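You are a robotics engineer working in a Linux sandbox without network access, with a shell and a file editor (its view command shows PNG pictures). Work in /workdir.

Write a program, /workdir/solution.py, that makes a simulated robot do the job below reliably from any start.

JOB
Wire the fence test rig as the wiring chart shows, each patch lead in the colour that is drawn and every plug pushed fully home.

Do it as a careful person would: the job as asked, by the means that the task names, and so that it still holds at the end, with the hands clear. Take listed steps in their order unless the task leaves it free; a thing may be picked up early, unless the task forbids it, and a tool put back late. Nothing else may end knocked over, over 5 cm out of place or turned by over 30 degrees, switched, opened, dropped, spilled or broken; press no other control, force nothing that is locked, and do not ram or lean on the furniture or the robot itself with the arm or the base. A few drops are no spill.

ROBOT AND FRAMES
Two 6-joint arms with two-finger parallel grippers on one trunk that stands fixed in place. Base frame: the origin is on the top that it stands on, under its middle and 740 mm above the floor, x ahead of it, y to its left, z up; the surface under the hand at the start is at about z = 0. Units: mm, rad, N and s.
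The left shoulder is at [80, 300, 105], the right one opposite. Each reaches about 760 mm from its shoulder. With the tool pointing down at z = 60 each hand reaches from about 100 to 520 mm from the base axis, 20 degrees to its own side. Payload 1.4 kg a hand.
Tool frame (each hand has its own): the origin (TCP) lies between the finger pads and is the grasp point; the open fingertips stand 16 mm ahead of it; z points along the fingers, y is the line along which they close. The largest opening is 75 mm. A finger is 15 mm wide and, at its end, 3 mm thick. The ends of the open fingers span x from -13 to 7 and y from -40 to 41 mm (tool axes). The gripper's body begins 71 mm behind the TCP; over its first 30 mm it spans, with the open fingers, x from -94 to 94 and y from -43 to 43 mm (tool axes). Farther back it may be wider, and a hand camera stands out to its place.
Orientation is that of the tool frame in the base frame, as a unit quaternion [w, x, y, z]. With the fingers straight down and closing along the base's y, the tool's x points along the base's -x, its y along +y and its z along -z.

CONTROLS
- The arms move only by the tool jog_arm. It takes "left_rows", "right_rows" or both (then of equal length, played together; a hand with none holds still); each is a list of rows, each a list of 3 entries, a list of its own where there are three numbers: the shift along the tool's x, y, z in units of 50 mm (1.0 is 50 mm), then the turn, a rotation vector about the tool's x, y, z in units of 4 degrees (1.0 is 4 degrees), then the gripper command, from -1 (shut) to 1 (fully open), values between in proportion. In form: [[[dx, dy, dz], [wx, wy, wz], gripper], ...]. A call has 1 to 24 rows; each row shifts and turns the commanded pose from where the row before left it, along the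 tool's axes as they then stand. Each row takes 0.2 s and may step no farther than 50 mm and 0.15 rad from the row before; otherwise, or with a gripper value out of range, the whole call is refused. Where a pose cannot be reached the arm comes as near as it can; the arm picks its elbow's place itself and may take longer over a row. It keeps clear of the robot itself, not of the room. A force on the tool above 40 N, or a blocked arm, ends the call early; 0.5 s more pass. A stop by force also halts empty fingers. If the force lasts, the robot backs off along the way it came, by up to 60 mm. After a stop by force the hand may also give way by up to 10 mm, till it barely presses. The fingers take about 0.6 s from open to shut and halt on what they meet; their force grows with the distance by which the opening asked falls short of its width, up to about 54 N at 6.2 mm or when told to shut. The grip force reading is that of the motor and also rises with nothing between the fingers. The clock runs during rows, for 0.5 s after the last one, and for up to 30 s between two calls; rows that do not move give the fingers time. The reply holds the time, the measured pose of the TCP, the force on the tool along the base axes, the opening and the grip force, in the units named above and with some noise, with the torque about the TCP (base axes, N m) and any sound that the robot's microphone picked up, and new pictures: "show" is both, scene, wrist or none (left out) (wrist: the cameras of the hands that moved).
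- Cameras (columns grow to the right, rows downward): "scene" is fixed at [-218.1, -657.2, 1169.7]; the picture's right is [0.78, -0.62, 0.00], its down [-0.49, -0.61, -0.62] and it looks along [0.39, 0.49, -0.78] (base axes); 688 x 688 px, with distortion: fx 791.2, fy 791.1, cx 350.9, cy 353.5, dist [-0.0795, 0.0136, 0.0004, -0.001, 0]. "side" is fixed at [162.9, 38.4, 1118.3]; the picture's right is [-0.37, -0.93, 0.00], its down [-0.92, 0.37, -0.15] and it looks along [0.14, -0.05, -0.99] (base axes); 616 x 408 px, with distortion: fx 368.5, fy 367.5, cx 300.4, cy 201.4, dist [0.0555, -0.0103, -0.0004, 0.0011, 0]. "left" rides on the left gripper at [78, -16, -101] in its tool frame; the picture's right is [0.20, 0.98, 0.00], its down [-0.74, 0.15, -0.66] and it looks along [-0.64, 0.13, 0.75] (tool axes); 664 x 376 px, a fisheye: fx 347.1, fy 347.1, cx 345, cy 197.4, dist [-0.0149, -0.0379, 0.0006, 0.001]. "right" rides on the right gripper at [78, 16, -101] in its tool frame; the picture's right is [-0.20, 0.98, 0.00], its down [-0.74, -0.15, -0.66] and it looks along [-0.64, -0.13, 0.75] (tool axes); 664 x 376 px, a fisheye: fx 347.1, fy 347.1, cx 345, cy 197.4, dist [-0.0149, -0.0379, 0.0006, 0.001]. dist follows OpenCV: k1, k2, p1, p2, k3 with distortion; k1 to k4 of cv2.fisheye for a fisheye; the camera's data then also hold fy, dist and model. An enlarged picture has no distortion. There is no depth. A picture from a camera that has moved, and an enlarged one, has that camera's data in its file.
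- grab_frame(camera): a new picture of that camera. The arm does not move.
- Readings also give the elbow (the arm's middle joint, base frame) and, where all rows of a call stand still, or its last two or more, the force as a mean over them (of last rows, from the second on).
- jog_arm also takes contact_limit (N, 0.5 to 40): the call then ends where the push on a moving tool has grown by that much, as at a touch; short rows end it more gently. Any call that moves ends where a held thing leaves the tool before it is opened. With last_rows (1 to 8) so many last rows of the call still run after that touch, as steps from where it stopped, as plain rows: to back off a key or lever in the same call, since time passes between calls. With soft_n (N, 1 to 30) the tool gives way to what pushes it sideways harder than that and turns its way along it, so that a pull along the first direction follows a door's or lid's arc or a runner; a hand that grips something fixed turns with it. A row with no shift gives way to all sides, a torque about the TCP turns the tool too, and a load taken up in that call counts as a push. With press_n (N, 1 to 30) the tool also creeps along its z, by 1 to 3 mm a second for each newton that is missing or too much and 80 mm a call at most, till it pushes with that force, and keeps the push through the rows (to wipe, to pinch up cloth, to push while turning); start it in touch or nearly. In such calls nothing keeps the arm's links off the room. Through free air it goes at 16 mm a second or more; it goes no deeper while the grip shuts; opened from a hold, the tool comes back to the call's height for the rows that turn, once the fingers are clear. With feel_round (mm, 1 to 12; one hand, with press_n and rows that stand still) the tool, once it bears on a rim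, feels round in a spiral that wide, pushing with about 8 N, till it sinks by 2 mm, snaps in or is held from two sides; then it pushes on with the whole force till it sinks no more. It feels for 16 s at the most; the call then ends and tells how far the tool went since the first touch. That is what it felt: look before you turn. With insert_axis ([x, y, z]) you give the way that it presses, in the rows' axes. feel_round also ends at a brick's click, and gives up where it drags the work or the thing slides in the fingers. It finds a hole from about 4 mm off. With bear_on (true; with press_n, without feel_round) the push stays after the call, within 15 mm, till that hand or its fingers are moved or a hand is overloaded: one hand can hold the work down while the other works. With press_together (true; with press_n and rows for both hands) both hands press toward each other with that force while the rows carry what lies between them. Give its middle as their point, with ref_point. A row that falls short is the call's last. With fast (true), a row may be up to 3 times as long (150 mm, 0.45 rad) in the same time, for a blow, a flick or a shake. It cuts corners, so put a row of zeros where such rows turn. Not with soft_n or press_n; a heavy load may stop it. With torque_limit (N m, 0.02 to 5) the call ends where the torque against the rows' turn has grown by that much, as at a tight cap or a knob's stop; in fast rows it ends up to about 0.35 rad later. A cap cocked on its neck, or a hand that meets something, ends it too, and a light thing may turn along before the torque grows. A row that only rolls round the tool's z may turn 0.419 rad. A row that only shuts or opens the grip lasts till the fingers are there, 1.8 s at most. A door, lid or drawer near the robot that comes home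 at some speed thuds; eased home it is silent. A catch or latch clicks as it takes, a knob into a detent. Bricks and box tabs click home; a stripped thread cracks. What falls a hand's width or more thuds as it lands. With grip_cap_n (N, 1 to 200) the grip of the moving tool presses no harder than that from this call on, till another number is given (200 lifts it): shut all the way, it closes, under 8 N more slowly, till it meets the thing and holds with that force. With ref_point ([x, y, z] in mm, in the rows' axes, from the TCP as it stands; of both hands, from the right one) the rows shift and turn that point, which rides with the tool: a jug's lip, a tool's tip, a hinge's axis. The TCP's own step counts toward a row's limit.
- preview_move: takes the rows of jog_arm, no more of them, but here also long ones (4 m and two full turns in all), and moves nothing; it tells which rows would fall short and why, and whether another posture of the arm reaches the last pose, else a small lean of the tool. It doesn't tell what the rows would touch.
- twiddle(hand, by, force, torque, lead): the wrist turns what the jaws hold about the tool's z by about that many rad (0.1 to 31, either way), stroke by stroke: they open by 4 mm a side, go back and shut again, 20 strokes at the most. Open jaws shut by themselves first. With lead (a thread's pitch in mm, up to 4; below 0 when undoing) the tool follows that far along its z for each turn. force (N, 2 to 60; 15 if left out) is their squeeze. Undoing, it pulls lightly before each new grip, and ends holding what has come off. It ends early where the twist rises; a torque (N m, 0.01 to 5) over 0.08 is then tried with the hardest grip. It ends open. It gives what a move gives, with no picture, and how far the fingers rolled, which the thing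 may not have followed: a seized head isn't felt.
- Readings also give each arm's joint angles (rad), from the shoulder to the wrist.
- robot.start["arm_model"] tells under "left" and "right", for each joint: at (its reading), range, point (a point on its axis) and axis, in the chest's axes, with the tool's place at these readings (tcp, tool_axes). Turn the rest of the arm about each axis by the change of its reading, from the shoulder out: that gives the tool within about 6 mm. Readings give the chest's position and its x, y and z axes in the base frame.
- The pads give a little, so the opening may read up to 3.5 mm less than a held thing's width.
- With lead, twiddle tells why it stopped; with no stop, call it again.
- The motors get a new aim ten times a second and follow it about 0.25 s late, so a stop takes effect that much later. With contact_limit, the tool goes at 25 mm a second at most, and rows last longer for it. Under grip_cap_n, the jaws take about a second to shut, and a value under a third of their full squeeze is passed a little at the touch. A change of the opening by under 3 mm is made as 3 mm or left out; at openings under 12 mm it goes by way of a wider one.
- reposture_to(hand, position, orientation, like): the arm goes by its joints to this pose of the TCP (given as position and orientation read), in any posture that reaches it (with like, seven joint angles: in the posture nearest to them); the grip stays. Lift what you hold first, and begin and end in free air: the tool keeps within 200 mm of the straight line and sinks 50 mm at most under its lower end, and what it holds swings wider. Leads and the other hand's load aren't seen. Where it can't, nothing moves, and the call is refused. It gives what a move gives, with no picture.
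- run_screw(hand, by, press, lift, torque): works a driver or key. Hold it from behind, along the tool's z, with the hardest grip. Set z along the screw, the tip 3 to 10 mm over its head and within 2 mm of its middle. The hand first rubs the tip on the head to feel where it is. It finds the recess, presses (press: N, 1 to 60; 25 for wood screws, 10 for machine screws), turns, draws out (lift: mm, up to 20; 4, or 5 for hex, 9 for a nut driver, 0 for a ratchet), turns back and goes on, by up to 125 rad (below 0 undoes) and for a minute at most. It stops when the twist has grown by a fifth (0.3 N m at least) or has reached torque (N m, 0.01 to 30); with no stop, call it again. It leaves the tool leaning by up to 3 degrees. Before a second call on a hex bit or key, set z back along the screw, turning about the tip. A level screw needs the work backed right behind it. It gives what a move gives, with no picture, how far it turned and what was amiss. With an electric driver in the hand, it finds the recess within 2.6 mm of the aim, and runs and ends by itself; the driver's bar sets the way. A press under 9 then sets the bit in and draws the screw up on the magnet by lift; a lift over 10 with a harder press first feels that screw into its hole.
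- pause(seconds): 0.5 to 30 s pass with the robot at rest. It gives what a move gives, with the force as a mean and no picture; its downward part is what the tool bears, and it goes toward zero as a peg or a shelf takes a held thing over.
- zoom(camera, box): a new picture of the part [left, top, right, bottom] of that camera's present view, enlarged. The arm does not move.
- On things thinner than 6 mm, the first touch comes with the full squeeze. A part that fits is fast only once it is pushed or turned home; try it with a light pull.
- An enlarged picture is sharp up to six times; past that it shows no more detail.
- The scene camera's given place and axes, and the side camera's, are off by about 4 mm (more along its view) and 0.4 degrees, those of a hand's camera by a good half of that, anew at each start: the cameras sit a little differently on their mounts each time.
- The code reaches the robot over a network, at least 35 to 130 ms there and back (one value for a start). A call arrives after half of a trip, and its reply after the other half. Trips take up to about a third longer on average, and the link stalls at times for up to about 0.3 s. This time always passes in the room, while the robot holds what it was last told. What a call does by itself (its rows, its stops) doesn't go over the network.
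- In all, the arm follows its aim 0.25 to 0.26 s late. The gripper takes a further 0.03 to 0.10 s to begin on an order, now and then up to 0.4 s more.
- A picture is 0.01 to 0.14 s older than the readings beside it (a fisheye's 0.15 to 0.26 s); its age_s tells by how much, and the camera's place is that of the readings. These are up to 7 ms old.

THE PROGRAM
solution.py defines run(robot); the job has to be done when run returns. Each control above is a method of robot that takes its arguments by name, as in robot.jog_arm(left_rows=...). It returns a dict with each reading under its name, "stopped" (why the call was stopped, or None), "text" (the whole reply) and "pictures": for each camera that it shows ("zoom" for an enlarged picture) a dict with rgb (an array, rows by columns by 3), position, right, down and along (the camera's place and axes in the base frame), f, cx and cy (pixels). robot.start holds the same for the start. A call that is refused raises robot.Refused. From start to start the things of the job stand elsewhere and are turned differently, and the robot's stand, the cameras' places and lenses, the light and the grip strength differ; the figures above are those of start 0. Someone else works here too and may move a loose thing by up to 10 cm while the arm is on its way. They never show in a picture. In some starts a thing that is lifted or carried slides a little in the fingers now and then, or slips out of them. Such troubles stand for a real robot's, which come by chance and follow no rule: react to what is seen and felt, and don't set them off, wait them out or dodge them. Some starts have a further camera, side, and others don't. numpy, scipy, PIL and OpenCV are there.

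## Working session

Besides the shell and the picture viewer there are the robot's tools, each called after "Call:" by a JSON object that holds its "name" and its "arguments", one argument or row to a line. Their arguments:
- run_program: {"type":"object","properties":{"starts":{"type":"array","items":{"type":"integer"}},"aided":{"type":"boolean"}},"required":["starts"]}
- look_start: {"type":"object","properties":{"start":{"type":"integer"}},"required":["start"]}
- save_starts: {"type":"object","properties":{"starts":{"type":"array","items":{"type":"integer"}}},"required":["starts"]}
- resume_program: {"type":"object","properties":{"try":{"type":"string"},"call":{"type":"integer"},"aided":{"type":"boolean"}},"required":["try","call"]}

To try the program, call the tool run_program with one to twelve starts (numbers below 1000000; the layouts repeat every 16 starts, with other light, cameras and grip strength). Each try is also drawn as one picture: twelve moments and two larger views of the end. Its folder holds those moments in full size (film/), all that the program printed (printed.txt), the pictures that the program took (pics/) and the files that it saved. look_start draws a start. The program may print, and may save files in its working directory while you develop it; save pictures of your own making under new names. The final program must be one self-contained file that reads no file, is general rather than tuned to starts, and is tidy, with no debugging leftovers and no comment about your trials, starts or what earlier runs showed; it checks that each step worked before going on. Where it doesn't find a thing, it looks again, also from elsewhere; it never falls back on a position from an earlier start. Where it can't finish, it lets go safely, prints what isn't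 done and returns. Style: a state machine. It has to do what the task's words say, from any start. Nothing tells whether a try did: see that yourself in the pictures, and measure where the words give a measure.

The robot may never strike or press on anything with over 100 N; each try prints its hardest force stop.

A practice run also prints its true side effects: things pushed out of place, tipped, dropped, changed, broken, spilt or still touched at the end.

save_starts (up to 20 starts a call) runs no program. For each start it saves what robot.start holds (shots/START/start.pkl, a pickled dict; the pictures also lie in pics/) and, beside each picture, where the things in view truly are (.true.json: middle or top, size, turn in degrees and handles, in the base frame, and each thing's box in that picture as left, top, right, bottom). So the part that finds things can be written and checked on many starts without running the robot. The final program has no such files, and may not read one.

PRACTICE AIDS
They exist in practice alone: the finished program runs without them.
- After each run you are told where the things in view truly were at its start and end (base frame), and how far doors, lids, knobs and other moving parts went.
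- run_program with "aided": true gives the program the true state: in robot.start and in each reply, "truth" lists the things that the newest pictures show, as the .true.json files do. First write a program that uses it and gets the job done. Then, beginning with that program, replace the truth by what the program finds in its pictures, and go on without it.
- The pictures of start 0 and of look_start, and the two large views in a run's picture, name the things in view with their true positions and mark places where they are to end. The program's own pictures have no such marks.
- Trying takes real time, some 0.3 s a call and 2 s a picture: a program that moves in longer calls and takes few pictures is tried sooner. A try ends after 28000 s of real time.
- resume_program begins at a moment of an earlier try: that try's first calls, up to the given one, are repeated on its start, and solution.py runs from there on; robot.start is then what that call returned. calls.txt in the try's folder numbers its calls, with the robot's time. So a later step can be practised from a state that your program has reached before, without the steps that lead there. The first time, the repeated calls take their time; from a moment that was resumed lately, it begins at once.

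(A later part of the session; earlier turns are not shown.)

```bash
cd /workdir && cat src/m5_arms.py src/m6_leads.py
```

```text
# ---------------------------------------------------------------- moving the arms

WIDE_OPEN = 75.


class Blocked(Exception):
    """A move was stopped."""


class NoWay(Blocked):
    """There is no clear way for a move."""


class Arm:
    """One arm, steered by its joints so that sag, friction and a wanted push can be allowed for."""
    FRICTION = np.array([4., 11., 7., 10., 8., 6.]) / 1000  # how far each joint trails its aim
    STIFFNESS = np.array([80., 80., 80., 11.5, 11.5, 11.5]) * 1000  # N mm / rad
    SWING = np.array([5., 5., -6., 8., 7., 8.]) / 1000

    def __init__(self, cell, hand):
        self.cell, self.hand, self.chain = cell, hand, cell.calibration.chains[hand]
        self.side = 1 if hand == 'left' else -1
        self.aim, self.friction, self.lean = self.joints, self.FRICTION.copy(), np.zeros(6)
        self.opening, self.held, self.parked = WIDE_OPEN, None, False

    @property
    def joints(self):
        return read_joints(self.cell.reply, self.hand, self.chain)

    @property
    def pose(self):
        return self.cell.calibration.tool_pose(self.hand, self.joints)

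    @property
    def width(self):
        return self.cell.reply[self.hand + '_gripper_width']

    def joints_for(self, position, rot):
        return self.cell.calibration.joints_for(self.hand, position, rot, self.joints)[0]

    def play(self, steps):
        """Plays rows of (shift, turn). Returns whether they ran to their end."""
        grip, self.parked = 2 * self.opening / WIDE_OPEN - 1, False
        rows = [[(shift / 50).tolist(), (np.degrees(spin) / 4).tolist(), grip] for shift, spin in steps]
        for first in range(0, len(rows), 24):
            reply = self.cell.note(self.cell.robot.jog_arm(**{self.hand + '_rows': rows[first:first + 24]}))
            if reply['stopped'] or 'out of reach' in reply['text'] and np.any(steps):
                self.aim = self.joints
                return False
        return True

    def send(self, commands):
        """Aims the joints at these angles, one set a row."""
        steps = []
        for command in commands:
            (position, rot), (start, now) = self.chain.pose(command), self.chain.pose(self.aim)
            spin = turn_vector(now.T @ rot)
            count = math.ceil(max(np.linalg.norm(position - start) / 49., np.linalg.norm(spin) / 0.147, 0.5))
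            steps += [((position - start) / count @ now @ turn(spin * k / count), spin / count) for k in range(count)]
            self.aim = command
        return self.play(steps)

    def push_offset(self, q, force):
        """What to add to the joints' aim for the held plug's pin to push that hard into the rig."""
        jac = self.chain.jacobian(q, self.held.at(PIN_END))[:3]
        return jac.T @ (self.cell.calibration.rig.axes[:, 0] - 0.08 * UP) * force / self.STIFFNESS

    def glide(self, path, forces=None):
        """Runs through joint positions, one a row, leading each joint by its friction."""
        last, commands = self.joints, []
        for k, q in enumerate(path):
            self.lean, last = np.clip(self.lean + (q - last) / 0.0003, -1, 1), q
            push = 0. if forces is None else self.push_offset(q, forces[k])
            commands.append(q + self.friction * self.lean + push)
        for _ in range(3):  # where the robot will not take a pose on the way, it goes on from a little farther
            if self.send(commands):
                return
            nearest = int(np.linalg.norm(np.array(commands) - self.aim, axis=1).argmin())
            commands = commands[nearest + 3:]
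            if self.cell.reply['stopped'] or not commands:
                break
        raise Blocked('the %s arm was stopped' % self.hand)

    def slide(self, position, rot, rows, rest=1):
        """A short move to a pose of the tool."""
        start, goal = self.joints, self.joints_for(position, rot)
        self.glide([start + (goal - start) * min(1., (k + 1) / rows) for k in range(rows + rest)])

    def settle(self, position, rot):
        """Comes to a pose from both sides, which tells the sag and the friction there."""
        goal, misses = self.joints_for(position, rot), []
        for swing in (self.SWING, -self.SWING):
            self.glide([goal + swing * share for share in (0.6, 1., 0.6, 0.25, 0., 0.)])
            misses.append(self.joints - goal)
        self.aim = self.aim + (misses[0] + misses[1]) / 2
        self.friction = np.clip(self.friction + 0.7 * (misses[0] - misses[1]) / 2 * np.sign(self.SWING),
                                0.4 * self.FRICTION, 1.8 * self.FRICTION)

    def grip(self, opening):
        """Moves the fingers alone."""
        self.opening = opening
        self.play([(0 * UP, 0 * UP)] * 2)


class Cell:
    """The robot with what is known of its surroundings: clear poses, clear ways and pictures."""
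    DETOURS = [(74., 0.), (74., 90.), (110., 120.), (140., 170.), (170., 220.)]  # least height, distance from the rig

    def __init__(self, robot):
        self.robot, self.reply, self.heard, self.pops = robot, robot.start, '', 0
        self.calibration, self.filled = Calibration(robot.start), []
        self.arms = {hand: Arm(self, hand) for hand in HANDS}
        self.clouds, self.rests = {}, {}
        for hand, arm in self.arms.items():
            spot = arm.chain.points[0] * [1, 1, 0] + 215 * level(0.75 * arm.side) + 135 * UP
            self.rests[hand] = arm.chain.solve(spot, tool_axes(0.75 * arm.side, 0.1), arm.chain.home)[0]

    def note(self, reply):
        sound = str(reply.get('heard') or '')
        self.reply, self.heard, self.pops = reply, self.heard + sound, self.pops + ('pop' in sound)
        return reply

    def clearance(self, hand, q, opening, held=None):
        """The hand's least distance from the rig, the robot and (the fingers aside) the bench."""
        if round(opening) not in self.clouds:
            self.clouds[round(opening)] = hand_cloud(round(opening))
        cloud, (tcp, tool) = self.clouds[round(opening)], self.calibration.tool_pose(hand, q)
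        if held is not None:
            cloud = np.vstack([cloud, held.at(PIN_END), held.at(BODY_HALF)])
        points, other = tcp + cloud @ tool.T, HANDS[1 - HANDS.index(hand)]
        gaps, own = [points[cloud[:, 2] < -40, 2].min()], arm_capsules(self.calibration, hand, q)
        fixed = POLE + arm_capsules(self.calibration, other, self.rests[other])
        for a, b, radius in fixed + own[:2]:
            if segment_gap(tcp, tcp, a, b) < 230 + radius:
                gaps.append(segment_gap(points, points, a, b).min() - radius)
        gaps += [np.linalg.norm(np.maximum(np.abs(points - chain.points[0] * [1, 1, 0]) - FOOT, 0.), axis=1).min()
                 for chain in self.calibration.chains.values()]
        gaps += [segment_gap(a, b, *POLE[1][:2]) - radius - POLE[1][2] for a, b, radius in own[2:4]]
        if self.calibration.rig is not None:
            local, blocks = self.calibration.rig.to_rig(points), obstacles(self.filled)
            blocks = blocks[((blocks[:, 0] < local.max(0) + 60) & (blocks[:, 1] > local.min(0) - 60)).all(1)]
            gaps += [np.linalg.norm(np.maximum(np.maximum(low - local, local - high), 0), axis=1).min()
                     for low, high in blocks]
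        return min(gaps)

    def reach(self, hand, position, rot, opening, clear):
        """Joint readings for a pose that is within reach and that clear; or None."""
        chain = self.calibration.chains[hand]
        guess, offset = chain.home.copy(), position - 120 * rot[:, 2] - chain.points[0]
        guess[0] = math.atan2(offset[1], offset[0]) * chain.axes[0, 2]
        q, margin = self.calibration.joints_for(hand, position, rot, guess)
        return q if margin > 0.06 and self.clearance(hand, q, opening) >= clear else None

    def follow(self, hand, q, position, rot, clear):
        """Joint readings a small step on from q, for the next pose of a hand that holds a plug; or None."""
        after, margin = self.calibration.joints_for(hand, position, rot, q)
        smooth = margin > 0.05 and np.abs(after - q).max() < 0.4
        return after if smooth and self.clearance(hand, after, 14.) >= clear else None

    def _near(self, hand, position, like):
        """Joints that bring the tool to a position, or near it, turned as it is at `like`."""
        limits = self.calibration.chains[hand].limits
        q, margin = self.calibration.joints_for(hand, position, self.calibration.tool_pose(hand, like)[1], like)
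        return np.clip(like if margin == -1. else q, limits[:, 0] + 0.04, limits[:, 1] - 0.04)

    def _leg(self, hand, start, goal, pace, bow):
        """Joint positions along a line, eased in and out; it bows from straight (0) to round the shoulder (1)."""
        (a, first), (b, second) = self.calibration.tool_pose(hand, start), self.calibration.tool_pose(hand, goal)
        turning = max(np.linalg.norm(turn_vector(first.T @ second)), np.abs(goal - start).max())
        count = math.ceil(1.4 * max(np.linalg.norm(b - a) / pace, turning / 0.14) - 0.05)
        path = []
        for k in range(1, count):
            share = k / count - 0.4 * math.sin(2 * math.pi * k / count) / (2 * math.pi)
            like, straight = start + (goal - start) * share, a + (b - a) * share
            bulge = (self.calibration.tool_pose(hand, like)[0] - straight) * [bow, bow, 0.]
            path.append(self._near(hand, straight + bulge, like))
        return path + [goal] * (count > 0)

    def _way(self, arm, goal, height, distance, bow):
        """A path that rises to a height and keeps a distance from the rig before it crosses over."""
        rig, vias = self.calibration.rig, []
        for q in (arm.joints, goal):
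            raised = np.maximum(self.calibration.tool_pose(arm.hand, q)[0], [-1e4, -1e4, height])
            back = 0 * UP if rig is None else rig.axes[:, 0] * max(0., rig.to_rig(raised)[0] + distance)
            vias.append([q, self._near(arm.hand, raised, q), self._near(arm.hand, raised - back, q)])
        stops, pace = vias[0] + vias[1][::-1], 45. if arm.held is None else 32.
        return [q for a, b in zip(stops, stops[1:]) for q in self._leg(arm.hand, a, b, pace, bow)] + [goal] * 2

    def travel(self, arm, goal, opening=None):
        """Takes an arm to joint readings by a clear way, after the other one has made room."""
        other = self.arms[HANDS[1 - HANDS.index(arm.hand)]]
        if not other.parked:
            self.park(other)
        self._go(arm, goal, arm.opening if opening is None else opening)

    def park(self, arm):
        self._go(arm, self.rests[arm.hand], arm.opening)
        arm.parked = True

    def _go(self, arm, goal, opening):
        span = max(opening, arm.width)

        def rate(q):
            return self.calibration.tool_pose(arm.hand, q)[0], self.clearance(arm.hand, q, span, arm.held)

        ends, ways = [rate(arm.joints), rate(goal)], []
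        for (height, distance), bow in itertools.product(self.DETOURS, (0., 0.8)):
            path = self._way(arm, goal, height, distance, bow)
            checks = [rate(q) for q in path + [(a + b) / 2 for a, b in zip(path, path[1:])]]
            spare = min(clear - min([14.] + [room + 0.2 * np.linalg.norm(place - end) for end, room in ends])
                        for place, clear in checks)
            ways.append((spare - 0.3 * len(ways), min(clear for _, clear in checks), path))
            if spare > -2.:
                break
        _, least, path = max(ways, key=lambda way: way[0])
        if least < min([0.] + [room for _, room in ends]) - 1.:
            raise NoWay('no clear way for the %s arm' % arm.hand)
        arm.opening = opening
        arm.glide(path)
        if np.abs(arm.joints - goal).max() > 0.014:
            arm.aim = arm.aim + arm.joints - goal

    def imagine(self, hand, q, opening):
        """The view that a hand's camera would have at these joint readings; its pixels are not to be used."""
        return self.calibration.place(View(self.robot.start['pictures'][hand], hand, {**self.rests, hand: q}, opening))

    def look(self, arm, points=None):
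        """A picture from the arm's camera, enlarged to these points if any."""
        if points is None:
            picture = self.robot.grab_frame(camera=arm.hand)['pictures'][arm.hand]
        else:
            whole = self.imagine(arm.hand, arm.joints, arm.width)
            size = whole.size
            pixels = np.clip(np.where(np.isnan(whole.pixels(points)), size / 2, whole.pixels(points)), 0, size)
            half = np.clip(np.ptp(pixels, axis=0).max() / 2, 56., size[1] / 2)
            middle = np.clip((pixels.min(0) + pixels.max(0)) / 2, half, size - half)
            picture = self.robot.zoom(camera=arm.hand, box=np.r_[middle - half, middle + half].tolist())['pictures']['zoom']
        postures = {hand: each.joints for hand, each in self.arms.items()}
        return self.calibration.place(View(picture, arm.hand, postures, arm.width))


# ---------------------------------------------------------------- pairing the plugs

@dataclasses.dataclass(eq=False)
class Lead:
    """Each end is a loose Plug or a socket's name; the cable turns anticlockwise from the first to the second."""
    colour: str
    ends: list
    path: np.ndarray = None

    @property
    def loose(self):
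        return [k for k, end in enumerate(self.ends) if isinstance(end, Plug)]

    @property
    def outline(self):
        """Points along the cable and the loose plugs."""
        parts = [self.ends[k].around(np.arange(-RELIEF_END, PIN_END + 1, 5), (-3, 3)) for k in self.loose]
        if self.path is None:
            return np.vstack(parts + [self.ends[k].around(np.arange(-150, -25, 5), (0,)) for k in self.loose])
        return np.vstack(parts + [np.c_[self.path, np.zeros(len(self.path))]])


HALF_LOOP = np.array([  # half of a lead at rest, from its pin's tip on; measured from between the two plugs
    (28., 25.), (0., 25.), (-25., 26.), (-55., 28.), (-85., 31.), (-115., 34.), (-145., 32.), (-170., 22.), (-183., 7.)])
LOOP = np.c_[np.vstack([HALF_LOOP, HALF_LOOP[::-1] * [1, -1]]), np.full(2 * len(HALF_LOOP), REST_HEIGHT)]


def resting(colour, middle, heading):
    """A lead that lies as its cable wants to: a U with the plugs side by side."""
    axes = turn(UP * heading)
    points = middle * [1, 1, 0] + LOOP @ axes.T
    return Lead(colour, [Plug(colour, points[k], axes) for k in (1, -2)], points[2:-2, :2])


def end_point(rig, end):
    """Where the cable leaves a loose plug, or the plug in a socket."""
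    return end.at(-RELIEF_END) if isinstance(end, Plug) else rig.socket(end) - 35 * rig.axes[:, 0]


def pairings(bench, colour, plugs, known, all_seen):
    """Ways to join two ends by a cable, as (cost, Lead): by tracing it, as they were joined before, or by default."""
    rig, options = bench.calibration.rig, []
    begun = [(wire[:2], wire[k]) for wire in CHART for k in (0, 1)
             if wire[2] == colour and wire[k] in bench.filled and wire[1 - k] not in bench.filled]

    def as_before(ends):
        moved = [sum(((a.position - b.position) ** 2).sum() for a, b in zip(ends, lead.ends) if isinstance(a, Plug))
                 for lead in known if all(isinstance(b, Plug) if isinstance(a, Plug) else a == b for a, b in zip(ends, lead.ends))]
        return 6. + min(moved, default=1e5) / 15. ** 2

    for index, plug in enumerate(plugs):
        others = plugs[index + 1:]
        goals = [(end_point(rig, other), other.heading, 1.) for other in others]
        goals += [(end_point(rig, name) + 12 * rig.axes[:, 0], rig.heading, 4.) for _, name in begun]
        traces = bench.trace(colour, end_point(rig, plug), plug.heading + math.pi, goals) if goals else []
        for other, trace in zip(others, traces):
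            cost, path = trace or (99., None)
            if cost < 40:
                steps = np.diff(path, axis=0)
                clockwise = wrap(np.diff(np.arctan2(steps[:, 1], steps[:, 0]))).sum() < 0
            else:
                clockwise, path = (other.position - plug.position) @ (plug.axes + other.axes)[:, 1] > 0, None
            ends = [other, plug] if clockwise else [plug, other]
            last_pair = 19. if all_seen and len(plugs) == 2 and not begun else 99.
            options.append((min(cost, last_pair, as_before(ends), as_before(ends[::-1])), Lead(colour, ends, path)))
        for (names, name), trace in zip(begun, traces[len(others):]):
            cost, path = trace or (99., None)
            within = np.linalg.norm(end_point(rig, plug) - end_point(rig, name)) < CABLE_LENGTH + 10
            ends = [each if each == name else plug for each in names]
            options.append((min(cost, as_before(ends), 18. + cost / 50 if within and all_seen else 99.),
                            Lead(colour, ends, path if cost < 40 else None)))
    return options


def find_leads(bench, colour, known):
    """The leads of one colour that still have a loose end."""
    wires = [wire for wire in CHART if wire[2] == colour]
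    missing = sum(name not in bench.filled for wire in wires for name in wire[:2])
    untouched = sum(not set(wire) & set(bench.filled) for wire in wires)
    plugs = sorted(bench.plugs(colour), key=lambda plug: -plug.score)[:missing + 2] if missing else []
    options = pairings(bench, colour, plugs, [lead for lead in known if lead.colour == colour], len(plugs) == missing)
    options = [(22. - cost - 10 * sum(max(0., 1.1 - lead.ends[k].score) for k in lead.loose), lead)
               for cost, lead in options]

    def best(rest, room):
        if not rest:
            return 0., []
        gain, lead = rest[0]
        left = room - (len(lead.loose) == 2)
        more, leads = best([option for option in rest[1:] if not set(option[1].ends) & set(lead.ends)], left)
        return max((gain + more if left >= 0 else -1., [lead] + leads), best(rest[1:], room), key=lambda way: way[0])

    return best([option for option in options if option[0] > 0], untouched)[1]
```

```bash
cd /workdir && cat src/m7_plan.py
```

```text
# ---------------------------------------------------------------- poses and ways for a hand with a plug

PLUGGING_TILT = math.radians(40.)  # of the fingers, so that the hand stays clear of the boxes
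HANGING_TILT, HANGING_HEIGHT = math.radians(100.), 460.  # of a hand from which a whole lead hangs
PICK_OPENING, DROP_OPENING, HOVER = 27., 40., 27.
SEATED = 15.  # depth of the pin in a socket
LONGEST_SPAN = 262.  # between a lead's plugs; beyond it one drags the other


@dataclasses.dataclass(frozen=True)
class Grip:
    """How a lying plug is taken: the fingers lean toward its pin or, if backward, toward its cable."""
    hand: str
    tilt: float = PLUGGING_TILT
    backward: bool = False

    def heading(self, plug):
        return plug.heading + math.pi * self.backward

    def pose(self, plug, lift=0.8):
        """Tool pose round the plug, with the fingertips that far above its underside."""
        rot = tool_axes(self.heading(plug), self.tilt)
        position = plug.position - level(self.heading(plug)) * (3. + 8. * self.tilt / PLUGGING_TILT)
        position[2] += lift - REST_HEIGHT - (rot @ FINGERTIP)[2]
        return position, rot


GRIPS = [Grip(hand, tilt, backward) for backward in (False, True) for tilt in (PLUGGING_TILT, 0.35, 0.) for hand in HANDS]


@dataclasses.dataclass
class Move:
    """Takes one end of a lead to a socket, or to a spot on the bench.

    With a flight, the whole lead is hoisted by that end and laid down again as `landing`.
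    With a piece, it is that piece of its cable that is drawn to the spot.
    """
    lead: Lead
    end: int
    grip: Grip
    socket: str = None
    spot: Plug = None
    flight: list = None
    landing: Lead = None
    piece: Plug = None

    @property
    def plug(self):
        return self.lead.ends[self.end]


def holding_pose(held, position, heading):
    """Tool pose that holds a plug level, with its middle at a position."""
    pin = held.axes[:, 0]
    up = unit(np.cross(pin, [0., 1., 0.]))
    up *= -np.sign(up[2])
    rot = turn(UP * heading) @ np.array([pin, np.cross(up, pin), up])
    return position - rot @ held.position, rot


def plugging_pose(held, rig, hole, offset):
    """Tool pose with the held pin's tip at an offset (rig axes) from a hole."""
    return holding_pose(held, hole + rig.axes @ (np.array(offset, float) - [PIN_END, 0., 0.]), rig.heading)


def unfolding(grip, lead, end, top, swing):
    """Places of the hand as it opens a lead's U like a book and then draws it up over the point `top`."""
    start, flat = grip.pose(lead.ends[end])[0], np.array([1., 1., 0.])
    outline = lead.outline
    fold = (outline[np.linalg.norm(outline - start, axis=1).argmax()] - start) * flat * swing
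    return [start + 22 * UP, start + 0.16 * fold + 85 * UP, start + 0.45 * fold + 165 * UP,
            0.8 * (start + 0.72 * fold) * flat + 0.2 * top * flat + 240 * UP,
            0.4 * (start + 0.9 * fold) * flat + 0.6 * top * flat + 340 * UP,
            top * flat + 410 * UP, top * flat + HANGING_HEIGHT * UP]


def flight(cell, grip, places, heading):
    """Joint positions, one a row, through these places from the bench upward; None if there is no room.

    The hand starts with that heading; as it rises it turns away from its shoulder and tips the plug up.
    """
    shoulder, path = cell.calibration.chains[grip.hand].points[0], []
    q = cell.reach(grip.hand, places[0], tool_axes(heading, grip.tilt), 14., 0.)
    for place in eased(places, 30.) if q is not None else []:
        outward = math.atan2(place[1] - shoulder[1], place[0] - shoulder[0])
        rot = tool_axes(heading + np.interp(place[2], (60., 300.), (0., wrap(outward - heading))),
                        np.interp(place[2], (40., 380.), (grip.tilt, HANGING_TILT)))
        q = cell.follow(grip.hand, q, place, rot, min(15., place[2] / 8 - 2.))
        if q is None:
            return None
        path.append(q)
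    return path or None


def eased(places, pace):
    """Points along a line through these places, with the steps growing to that pace and shrinking again."""
    lengths = np.r_[0., np.cumsum(np.linalg.norm(np.diff(places, axis=0), axis=1))]
    shares = np.linspace(0., 1., math.ceil(1.7 * lengths[-1] / pace) + 4)
    shares = shares - 0.8 * np.sin(2 * math.pi * shares) / (2 * math.pi)
    return np.stack([np.interp(shares * lengths[-1], lengths, column) for column in np.transpose(places)], 1)


def arch(rig, wire):
    """Roughly where the cable of a finished wire will lie."""
    left, right = SOCKETS[wire[0]][0], SOCKETS[wire[1]][0]
    angles = np.linspace(0., math.pi, 41)
    across = (left + right) / 2 - (right - left) / 2 * np.cos(angles)
    depth = np.interp(right - left, (79., 147., 222.), (188., 170., 142.))
    return rig.to_base(np.stack([-depth * np.abs(np.sin(angles)) ** 0.6, -across, 0 * across], 1))


# ---------------------------------------------------------------- choosing the next move

def cramp(gap):
    """The cost of laying a lead that close to something, counted in moves."""
    return (np.maximum(55. - gap, 0.) / 22.) ** 3


class Planner:
    """Chooses the next move, so that no cable is ever laid over a loose lead or lifted by one.

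    A lead is wired only when it lies on top, near its sockets, and nothing else lies where its cable
    will sweep. Leads that are in the way are first hoisted and laid aside, the topmost first.
    """
    PATIENCE = 7  # leads laid aside in a row before the rules are waived

    def __init__(self, cell, bench):
        self.cell, self.bench = cell, bench
        self.setbacks, self.laid, self.graspable = [], [], {}

    @property
    def rig(self):
        return self.cell.calibration.rig

    def troubles(self, plug):
        """How often an attempt on the plug that lies here has failed."""
        return sum(np.linalg.norm(place - plug.position) < 18 for place in self.setbacks)

    @property
    def finished(self):
        return [wire for wire in CHART if set(wire[:2]) <= set(self.cell.filled)]

    def snag(self, points):
        """The cost of a plug that comes to lie at these points, if that is on or under a finished wire."""
        cables = np.vstack([arch(self.rig, wire) for wire in self.finished] + [np.full(3, 1e4)])
        return 3. * np.exp(-(cKDTree(cables[:, :2]).query(points[..., :2])[0] / 30.) ** 2)

    def hemming(self, wire):
        """The cost of the open wires that will have finished ones before both their sockets, once this one is done."""
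        done, cost = self.finished + [wire], 0.
        for other in [other for other in CHART if other not in done]:
            before = [{each for each in done if SOCKETS[each[0]][0] < SOCKETS[name][0] < SOCKETS[each[1]][0]}
                      for name in other[:2]]
            cost += 0.8 if before[0] & before[1] else 4. * all(before)
        return cost

    def assign(self, leads):
        """The wire for each lead: the one it has begun, else the least way from where it lies."""
        wires = {}
        for colour in COLOURS:
            free = [wire for wire in CHART if wire[2] == colour and not set(wire) & set(self.cell.filled)]
            fresh = [lead for lead in leads if lead.colour == colour and len(lead.loose) == 2]
            wires.update(zip(fresh, min(itertools.permutations(free, len(fresh)), key=lambda order: sum(
                abs(self.rig.along(end.position) - SOCKETS[name][0]) ** 1.3
                for lead, wire in zip(fresh, order) for end, name in zip(lead.ends, wire)))))
        for lead in leads:
            if len(lead.loose) == 1:
                wires[lead] = next(wire for wire in CHART if lead.ends[1 - lead.loose[0]] in wire)
        return wires

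    def hindrance(self, plug):
        """The cost of what lies across a plug or where the fingers have to go, and of earlier failures."""
        sides = [self.bench.clutter(plug.around(np.arange(-22, 19, 2), (side * 14, side * 16))) for side in (-1, 1)]
        top = plug.around(np.arange(-12, 11, 1), (-1.5, 0, 1.5))
        across = max(self.bench.value(colour, top).reshape(-1, 3).mean(1).max()
                     for colour in COLOURS if colour != plug.colour)
        return (2. * np.clip(2 * across - 0.7, 0, 1) + 0.5 * min(side.max() for side in sides) ** 2
                + 0.5 * sum(side.mean() for side in sides) + 0.7 * self.troubles(plug))

    def covers(self, lead, leads):
        """Where other cables lie over this lead: {that lead, or None for a wired one: points}."""
        found, newest = {}, any(np.linalg.norm(lead.outline - place, axis=1).min() < 12 for place in self.laid)
        if lead.path is not None:
            points = np.linspace(lead.path[:-1], lead.path[1:], 5, endpoint=False).reshape(-1, 2)
            own = self.bench.value(lead.colour, points)
            for colour in COLOURS:
                hidden = points[self.bench.value(colour, points) > np.maximum(own + 0.15, 0.5)]
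                for other in [other for other in leads if other.colour == colour and other is not lead]:
                    tree = cKDTree(other.outline[:, :2])
                    if colour == lead.colour:
                        found[other] = points[tree.query(points)[0] < 3.]
                    else:
                        near = tree.query(hidden)[0] < 9.
                        found[other], hidden = hidden[near], hidden[~near]
                if len(hidden) > 1 and not newest and any(SOCKETS[name][1] == colour for name in self.cell.filled):
                    found[None] = hidden
        return {other: points for other, points in found.items() if len(points)}

    # -------- what the hands can do

    def can_grasp(self, grip, plug):
        key = (grip, len(self.cell.filled), *np.round(np.r_[plug.position, 100 * plug.heading]))
        if key not in self.graspable:
            position, rot = grip.pose(plug)
            self.graspable[key] = all(self.cell.reach(grip.hand, position + UP * rise, rot, PICK_OPENING, 3.) is not None
                                      for rise in (0., HOVER))
        return self.graspable[key]

    def plugging(self, lead, end, socket):
        """The move that takes this end straight to a socket, or None."""
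        plug, hole = lead.ends[end], self.rig.socket(socket)
        for grip in map(Grip, HANDS if plug.position[1] + hole[1] > 0 else HANDS[::-1]):
            held = plug.into(*grip.pose(plug))
            if self.can_grasp(grip, plug) and all(
                    self.cell.reach(grip.hand, *plugging_pose(held, self.rig, hole, (depth, 0, 0)), 14., 1.) is not None
                    for depth in (-12., SEATED)):
                return Move(lead, end, grip, socket)
        return None

    def aftermath(self, lead, end, wire):
        """The lead with that end plugged in, its other plug turned by the cable; None if it lies unfit for that."""
        way, rig, socket = 2 * end - 1, self.rig, wire[end]
        plug, other = lead.ends[end], lead.ends[1 - end]
        outward = way * (SOCKETS[socket][0] - rig.along(plug.position))
        depths = [-rig.to_rig(each.position)[0] for each in (plug, other)]
        if (outward < -35 or way * (rig.along(plug.position) - rig.along(other.position)) < 12
                or way * (SOCKETS[socket][0] - rig.along(other.at(-RELIEF_END))) < 22
                or np.linalg.norm(end_point(rig, socket) - end_point(rig, other)) > LONGEST_SPAN
                or max(abs(wrap(each.heading - rig.heading)) for each in lead.ends) > 1.2):
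            return None
        shove = np.clip(0.4 * (depths[0] - 50) - 0.22 * outward, 0., min(47., max(depths[1] - 45., 0.)))
        position = other.position + rig.axes @ [0.85 * shove, way * shove, 0.]
        heading = rig.heading + way * np.clip(0.005 * outward + 0.006 * (depths[0] - 45), 0., 1.2)
        if rig.to_rig(position)[0] > -75 and any(abs(SOCKETS[name][0] - rig.along(position)) < 50 for name in self.cell.filled):
            return None
        return Lead(lead.colour, [socket, Plug(lead.colour, position, turn(UP * heading))][::-way])

    def first_plugging(self, lead, end, wire):
        """The move that begins a wire with that end, if the other end can follow; or None."""
        after = self.aftermath(lead, end, wire)
        self.cell.filled.append(wire[end])
        second = after and self.plugging(after, 1 - end, wire[1 - end])
        self.cell.filled.pop()
        return second and self.plugging(lead, end, wire[end])

    def spots(self, along, heading):
        """Places on the bench for a single plug, the clear ones near that distance along the rig first."""
        spots = []
        for depth, shift in itertools.product(range(55, 220, 12), range(-72, 73, 12)):
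            spot = Plug('', self.rig.to_base([-depth, -along - shift, REST_HEIGHT]), turn(UP * heading))
            near = self.bench.clutter(spot.around(np.arange(-24, 31, 2), np.arange(-14, 15, 2))).mean()
            wide = self.bench.clutter(spot.around(np.arange(-45, 41, 3), np.arange(-27, 28, 3))).mean()
            before = min([99.] + [abs(along + shift - SOCKETS[name][0]) for name in self.cell.filled])
            spots.append((300 * near + 100 * wide + 0.15 * abs(shift) + 0.05 * abs(depth - 110)
                          + 30 * (before < 30 and depth < 110) + 20 * self.troubles(spot), spot))
        costs = [cost for cost, _ in spots] + 13 * self.snag(np.array([spot.position for _, spot in spots]))
        return [spots[k][1] for k in np.argsort(costs)]

    def shifting(self, lead, end, socket):
        """The move that lays a begun lead's loose plug before its socket, turned as the cable wants; or None."""
        grips = [grip for grip in GRIPS if self.can_grasp(grip, lead.ends[end])]
        heading = self.rig.heading + 0.0035 * (SOCKETS[lead.ends[1 - end]][0] - SOCKETS[socket][0])
        for spot in self.spots(SOCKETS[socket][0], heading)[:60] if grips else []:
            for grip in grips:
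                if self.can_grasp(grip, spot) and self.plugging(Lead(lead.colour, [spot]), 0, socket):
                    return Move(lead, end, grip, spot=spot)
        return None

    def tugging(self, lead, end):
        """The move that draws a plug that cannot be gripped back by its cable, or None."""
        plug, path = lead.ends[end], np.zeros((0, 2)) if lead.path is None else lead.path
        path = path[::-1] if len(path) and np.linalg.norm(path[0] - end_point(self.rig, plug)[:2]) > 15 else path
        for grip, k in itertools.product(GRIPS, range(7, min(30, len(path) - 1), 2)):
            ahead = path[k - 1] - path[k + 1]
            piece = Plug(lead.colour, np.r_[path[k], REST_HEIGHT], turn(UP * math.atan2(ahead[1], ahead[0])))
            spot = Plug(lead.colour, piece.at(-35.) - 30 * self.rig.axes[:, 0], piece.axes)
            if (self.bench.clutter(piece.around(np.arange(-14, 11, 2), (-13, -10, -7, 7, 10, 13))).max() < 0.5
                    and not self.troubles(piece) and self.can_grasp(grip, piece) and self.can_grasp(grip, spot)):
                return Move(lead, end, grip, spot=spot, piece=piece)
        return None

    def hoists(self, lead, covers):
        """Ways to hoist a lead, the best first: (end, grip, flight up, place at the top)."""
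        pinned = np.vstack(list(covers.values())).mean(0) if covers else None

        def cost(choice):
            end, grip = choice
            plug = lead.ends[end]
            near = 0. if pinned is None else -np.linalg.norm(plug.position[:2] - pinned) / 300
            return self.hindrance(plug) + near + 3 * (grip.tilt < PLUGGING_TILT) + 6 * grip.backward

        for end, grip in sorted(itertools.product(lead.loose, GRIPS), key=cost):
            top = self.clear_of_boxes(lead.ends[1 - end].at(-40.) if pinned is None else np.r_[pinned, 0.])
            for swing in (1., 0.6, 0.2) if self.can_grasp(grip, lead.ends[end]) else ():
                places = unfolding(grip, lead, end, top * swing + (1 - swing) * self.clear_of_boxes(lead.ends[1 - end].position), swing)
                up = flight(self.cell, grip, places, grip.heading(lead.ends[end]))
                if up:
                    yield end, grip, up, places[-1]
                    break

    def clear_of_boxes(self, point, depth=110., beside=-110.):
        """The point, drawn back to that distance from the rig unless it lies beside the row of boxes."""
        if min(self.rig.along(point), SOCKETS['METER EARTH'][0] - self.rig.along(point)) < beside:
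            return point
        return point - self.rig.axes[:, 0] * max(0., self.rig.to_rig(point)[0] + depth)

    def relaying(self, lead, hoist, landing):
        """The move that hoists a lead in that way and lays it down as `landing`, or None."""
        (end, grip, up, top), spot = hoist, landing.ends[hoist[0]]
        if not (self.can_grasp(grip, spot) and all(
                any(self.can_grasp(Grip(hand), plug) for hand in HANDS) for plug in landing.ends)):
            return None
        for swing in (1., 0.6, 0.2):
            places = unfolding(grip, landing, end, landing.ends[1 - end].at(20.), swing)
            down = flight(self.cell, grip, places, grip.heading(spot))
            if down:
                corners = [self.clear_of_boxes(place, 110., -1e4) for place in (top, places[-1])]
                across = self.carrying(grip, up[-1], [top] + corners + [places[-1]])
                return across and Move(lead, end, grip, spot=spot, flight=up + across + down[::-1], landing=landing)
        return None

    def carrying(self, grip, q, places):
        """Joint positions that carry a hanging lead through these places, or None."""
        shoulder, path = self.cell.calibration.chains[grip.hand].points[0], []
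        for place in eased(places, 36.):
            rot = tool_axes(math.atan2(place[1] - shoulder[1], place[0] - shoulder[0]), HANGING_TILT)
            q = self.cell.follow(grip.hand, q, place, rot, 15.)
            if q is None:
                return None
            path.append(q)
        return path

    # -------- where a whole lead can be laid

    def sites(self, depths, alongs, headings):
        """Sites for a resting lead, with their outlines and the cost of fixed things and wired cables nearby."""
        grid = box_corners(depths, alongs, headings)
        middles, headings = self.rig.to_base(grid * [-1, -1, 0]), grid[:, 2] + self.rig.heading
        outlines = middles[:, None] + LOOP @ Rotation.from_rotvec(headings[:, None] * UP).inv().as_matrix()
        local, plugs = self.rig.to_rig(outlines)[..., :2], LOOP[:, 0] > -30
        gaps = [np.minimum(local - BENCH[0], BENCH[1] - local).min(-1) - 25 * plugs,
                outlines[..., 0] - (Bench.FAR - Bench.SHAPE[0]) + 15.]
        gaps += [np.linalg.norm(np.maximum(np.maximum(low[:2] - local, local - high[:2]), 0), axis=-1) - 15 * plugs
                 for low, high in obstacles(self.cell.filled)]
        gaps += [np.linalg.norm(outlines[..., :2] - foot[:2], axis=-1) - 25 - 70 * plugs
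                 for foot in [0 * UP] + [chain.points[0] for chain in self.cell.calibration.chains.values()]]
        costs = cramp(np.min(gaps, axis=(0, 2))) + 0.25 * grid[:, 2] ** 2
        costs += 0.7 * self.snag(outlines[:, [1, -2]]).sum(1)
        return middles, headings, outlines, costs

    def laying_aside(self, lead, wires, covers, reserved):
        """The move that lays a lead out of everything's way and outside the reserved shape, or None."""
        middles, headings, outlines, costs = self.sites(
            np.arange(-170., 331., 20.), np.arange(-180., 861., 20.), (-1.35, -0.9, -0.45, 0., 0.45, 0.9, 1.35))
        costs += cramp(beyond(outlines, reserved).min(1) + 5.)
        for other, wire in wires.items():
            if other is not lead:
                costs += cramp(cKDTree(other.outline[:, :2]).query(outlines[..., :2])[0].min(1))
                costs += np.clip(2. - beyond(outlines, arch(self.rig, wire)).min(1) / 30., 0., 1.)
        aside = np.linalg.norm(middles - self.berth(wires[lead]), axis=1)
        costs += np.clip(aside / 100. - 0.6, 0., 0.8) + aside / 1500.
        costs += 4. * (np.linalg.norm(middles - lead.ends[0].position / 2 - lead.ends[1].position / 2, axis=1) < 40)
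        hoists = list(itertools.islice(self.hoists(lead, covers), 3))
        if not hoists:
            return self.tugging(lead, 0) or self.tugging(lead, 1)
        for index in np.argsort(costs)[:400]:
            for hoist in hoists if costs[index] < 9. else []:
                move = self.relaying(lead, hoist, resting(lead.colour, middles[index], headings[index]))
                if move:
                    return move
        return None

    def berth(self, wire):
        """The best place for the plugs of a lead that is to be that wire."""
        return self.rig.to_base([-145., -(SOCKETS[wire[0]][0] + SOCKETS[wire[1]][0]) / 2, 0.])

    # -------- the choice

    def sweep(self, lead, end, wire):
        """Points round all that a lead's cable passes over as it is wired, that end first."""
        bulge = SOCKETS[wire[end]][0] + 32 * (2 * end - 1)
        return np.vstack([arch(self.rig, wire), lead.outline, self.rig.to_base([[-80, -bulge, 0], [-170, -bulge, 0]])])

    def in_way(self, lead, end, wire, landed, others):
        """Which of the other leads lie where this one will land or sweep, or under its finished cable."""
        points = np.vstack([other.outline for other in others] + [np.zeros((0, 3))])
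        owners = [other for other in others for _ in other.outline]
        under, near = beyond(points, arch(self.rig, wire)), beyond(points, lead.outline)
        if len(lead.loose) == 1:
            return {owners[k] for k in np.flatnonzero(under < 4)}
        swept = (beyond(points, self.sweep(lead, end, wire)) < 8) & ((under < 45) | (near > 12))
        return {owners[k] for k in np.flatnonzero((under < 18) | swept | landed & (near < 30))}

    def layouts(self, lead, wire):
        """Places near its sockets to which a lead could be moved: [(cost, how it would lie)]."""
        berth = self.berth(wire)
        middles, headings, _, costs = self.sites(
            np.arange(86., 255., 24.), self.rig.along(berth) + np.arange(-125., 126., 25.), (-0.4, 0., 0.4))
        costs += 0.3 + 0.2 * len(self.laid) + np.linalg.norm(middles - berth, axis=1) / 250.
        return [(costs[k], resting(lead.colour, middles[k], headings[k])) for k in np.flatnonzero(costs < costs.min() + 3.5)]

    def plans(self, wires, covers):
        """Ways to finish one more wire, the cheapest first: (lead, wire, how it lies by then, first end, leads to move)."""
        fresh = [lead for lead in wires if len(lead.loose) == 2]
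        options = [(0., lead, wire, lead) for lead, wire in wires.items() if lead not in fresh]
        for lead in fresh:
            options += [(cost, lead, wires[lead], layout) for cost, layout in self.layouts(lead, wires[lead])]
            options += [(0.3 * (wire != wires[lead]), lead, wire, lead) for wire in CHART if None not in covers[lead]
                        and wire[2] == lead.colour and not set(wire) & set(self.cell.filled)]
        plans = []
        for (cost, lead, wire, layout), end in itertools.product(options, (0, 1)):
            after = self.aftermath(layout, end, wire) if lead in fresh else None
            if after is not None:
                last = after.ends[1 - end]
                cost += self.hemming(wire) + self.snag(np.array([last.position, last.at(18.)])).max()
                cost += np.linalg.norm(end_point(self.rig, wire[end]) - end_point(self.rig, last)) / 2000
            elif lead.loose != [end]:
                continue
            movers = self.in_way(layout, end, wire, layout is not lead, [each for each in fresh if each is not lead])
            for _ in fresh:
                movers |= {top for each in movers | {lead} for top in covers[each] if top in fresh}
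            if layout is not lead:
                plans.append((cost + len(movers | {lead}), lead, wire, layout, end, movers | {lead}))
            elif lead not in movers:
                cost += self.hindrance(lead.ends[end]) + (0.5 * self.hindrance(lead.ends[1 - end]) if lead in fresh else -20.)
                plans.append((cost + len(movers), lead, wire, layout, end, movers))
        return [plan[1:] for plan in sorted(plans, key=lambda plan: plan[0])]

    def wiring(self, lead, end, wire):
        """The move that wires this end of a lead as it lies, or makes a begun lead's last plug fit for it."""
        if len(lead.loose) == 2:
            return self.first_plugging(lead, end, wire)
        socket = next(name for name in wire[:2] if name not in self.cell.filled)
        if self.troubles(lead.ends[end]) > 2:
            return self.tugging(lead, end) or self.shifting(lead, end, socket)
        return self.plugging(lead, end, socket) or self.shifting(lead, end, socket) or self.tugging(lead, end)

    def choose(self, leads):
        """The best next move, or None."""
        wires, self.graspable = self.assign(leads), {}
        covers = {lead: self.covers(lead, leads) for lead in leads}
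        plans, hoists, stuck = self.plans(wires, covers), {}, set()
        for lead, wire, layout, end, movers in plans if len(self.laid) < self.PATIENCE else []:
            wiring = None if movers & stuck else self.wiring(layout, end, wire)
            if wiring and not movers:
                return wiring
            if wiring and movers == {lead}:
                if lead not in hoists:
                    hoists[lead] = list(itertools.islice(self.hoists(lead, covers[lead]), 3))
                for move in filter(None, (self.relaying(lead, hoist, layout) for hoist in hoists[lead])):
                    return move
                if any(self.can_grasp(grip, layout.ends[k]) for k, grip, _, _ in hoists[lead]):
                    continue
            if wiring:
                mover = min(movers, key=lambda each: (sum(map(len, covers[each].values())), each is lead))
                move = self.laying_aside(mover, wires, covers[mover], self.sweep(layout, end, wire))
                if move:
                    return move
                stuck.add(mover)
        forced = (self.wiring(lead, end, wires[lead]) for lead in sorted(leads, key=lambda each: (len(each.loose), len(covers[each])))
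                  for end in lead.loose)
        return next(filter(None, forced), None)
```

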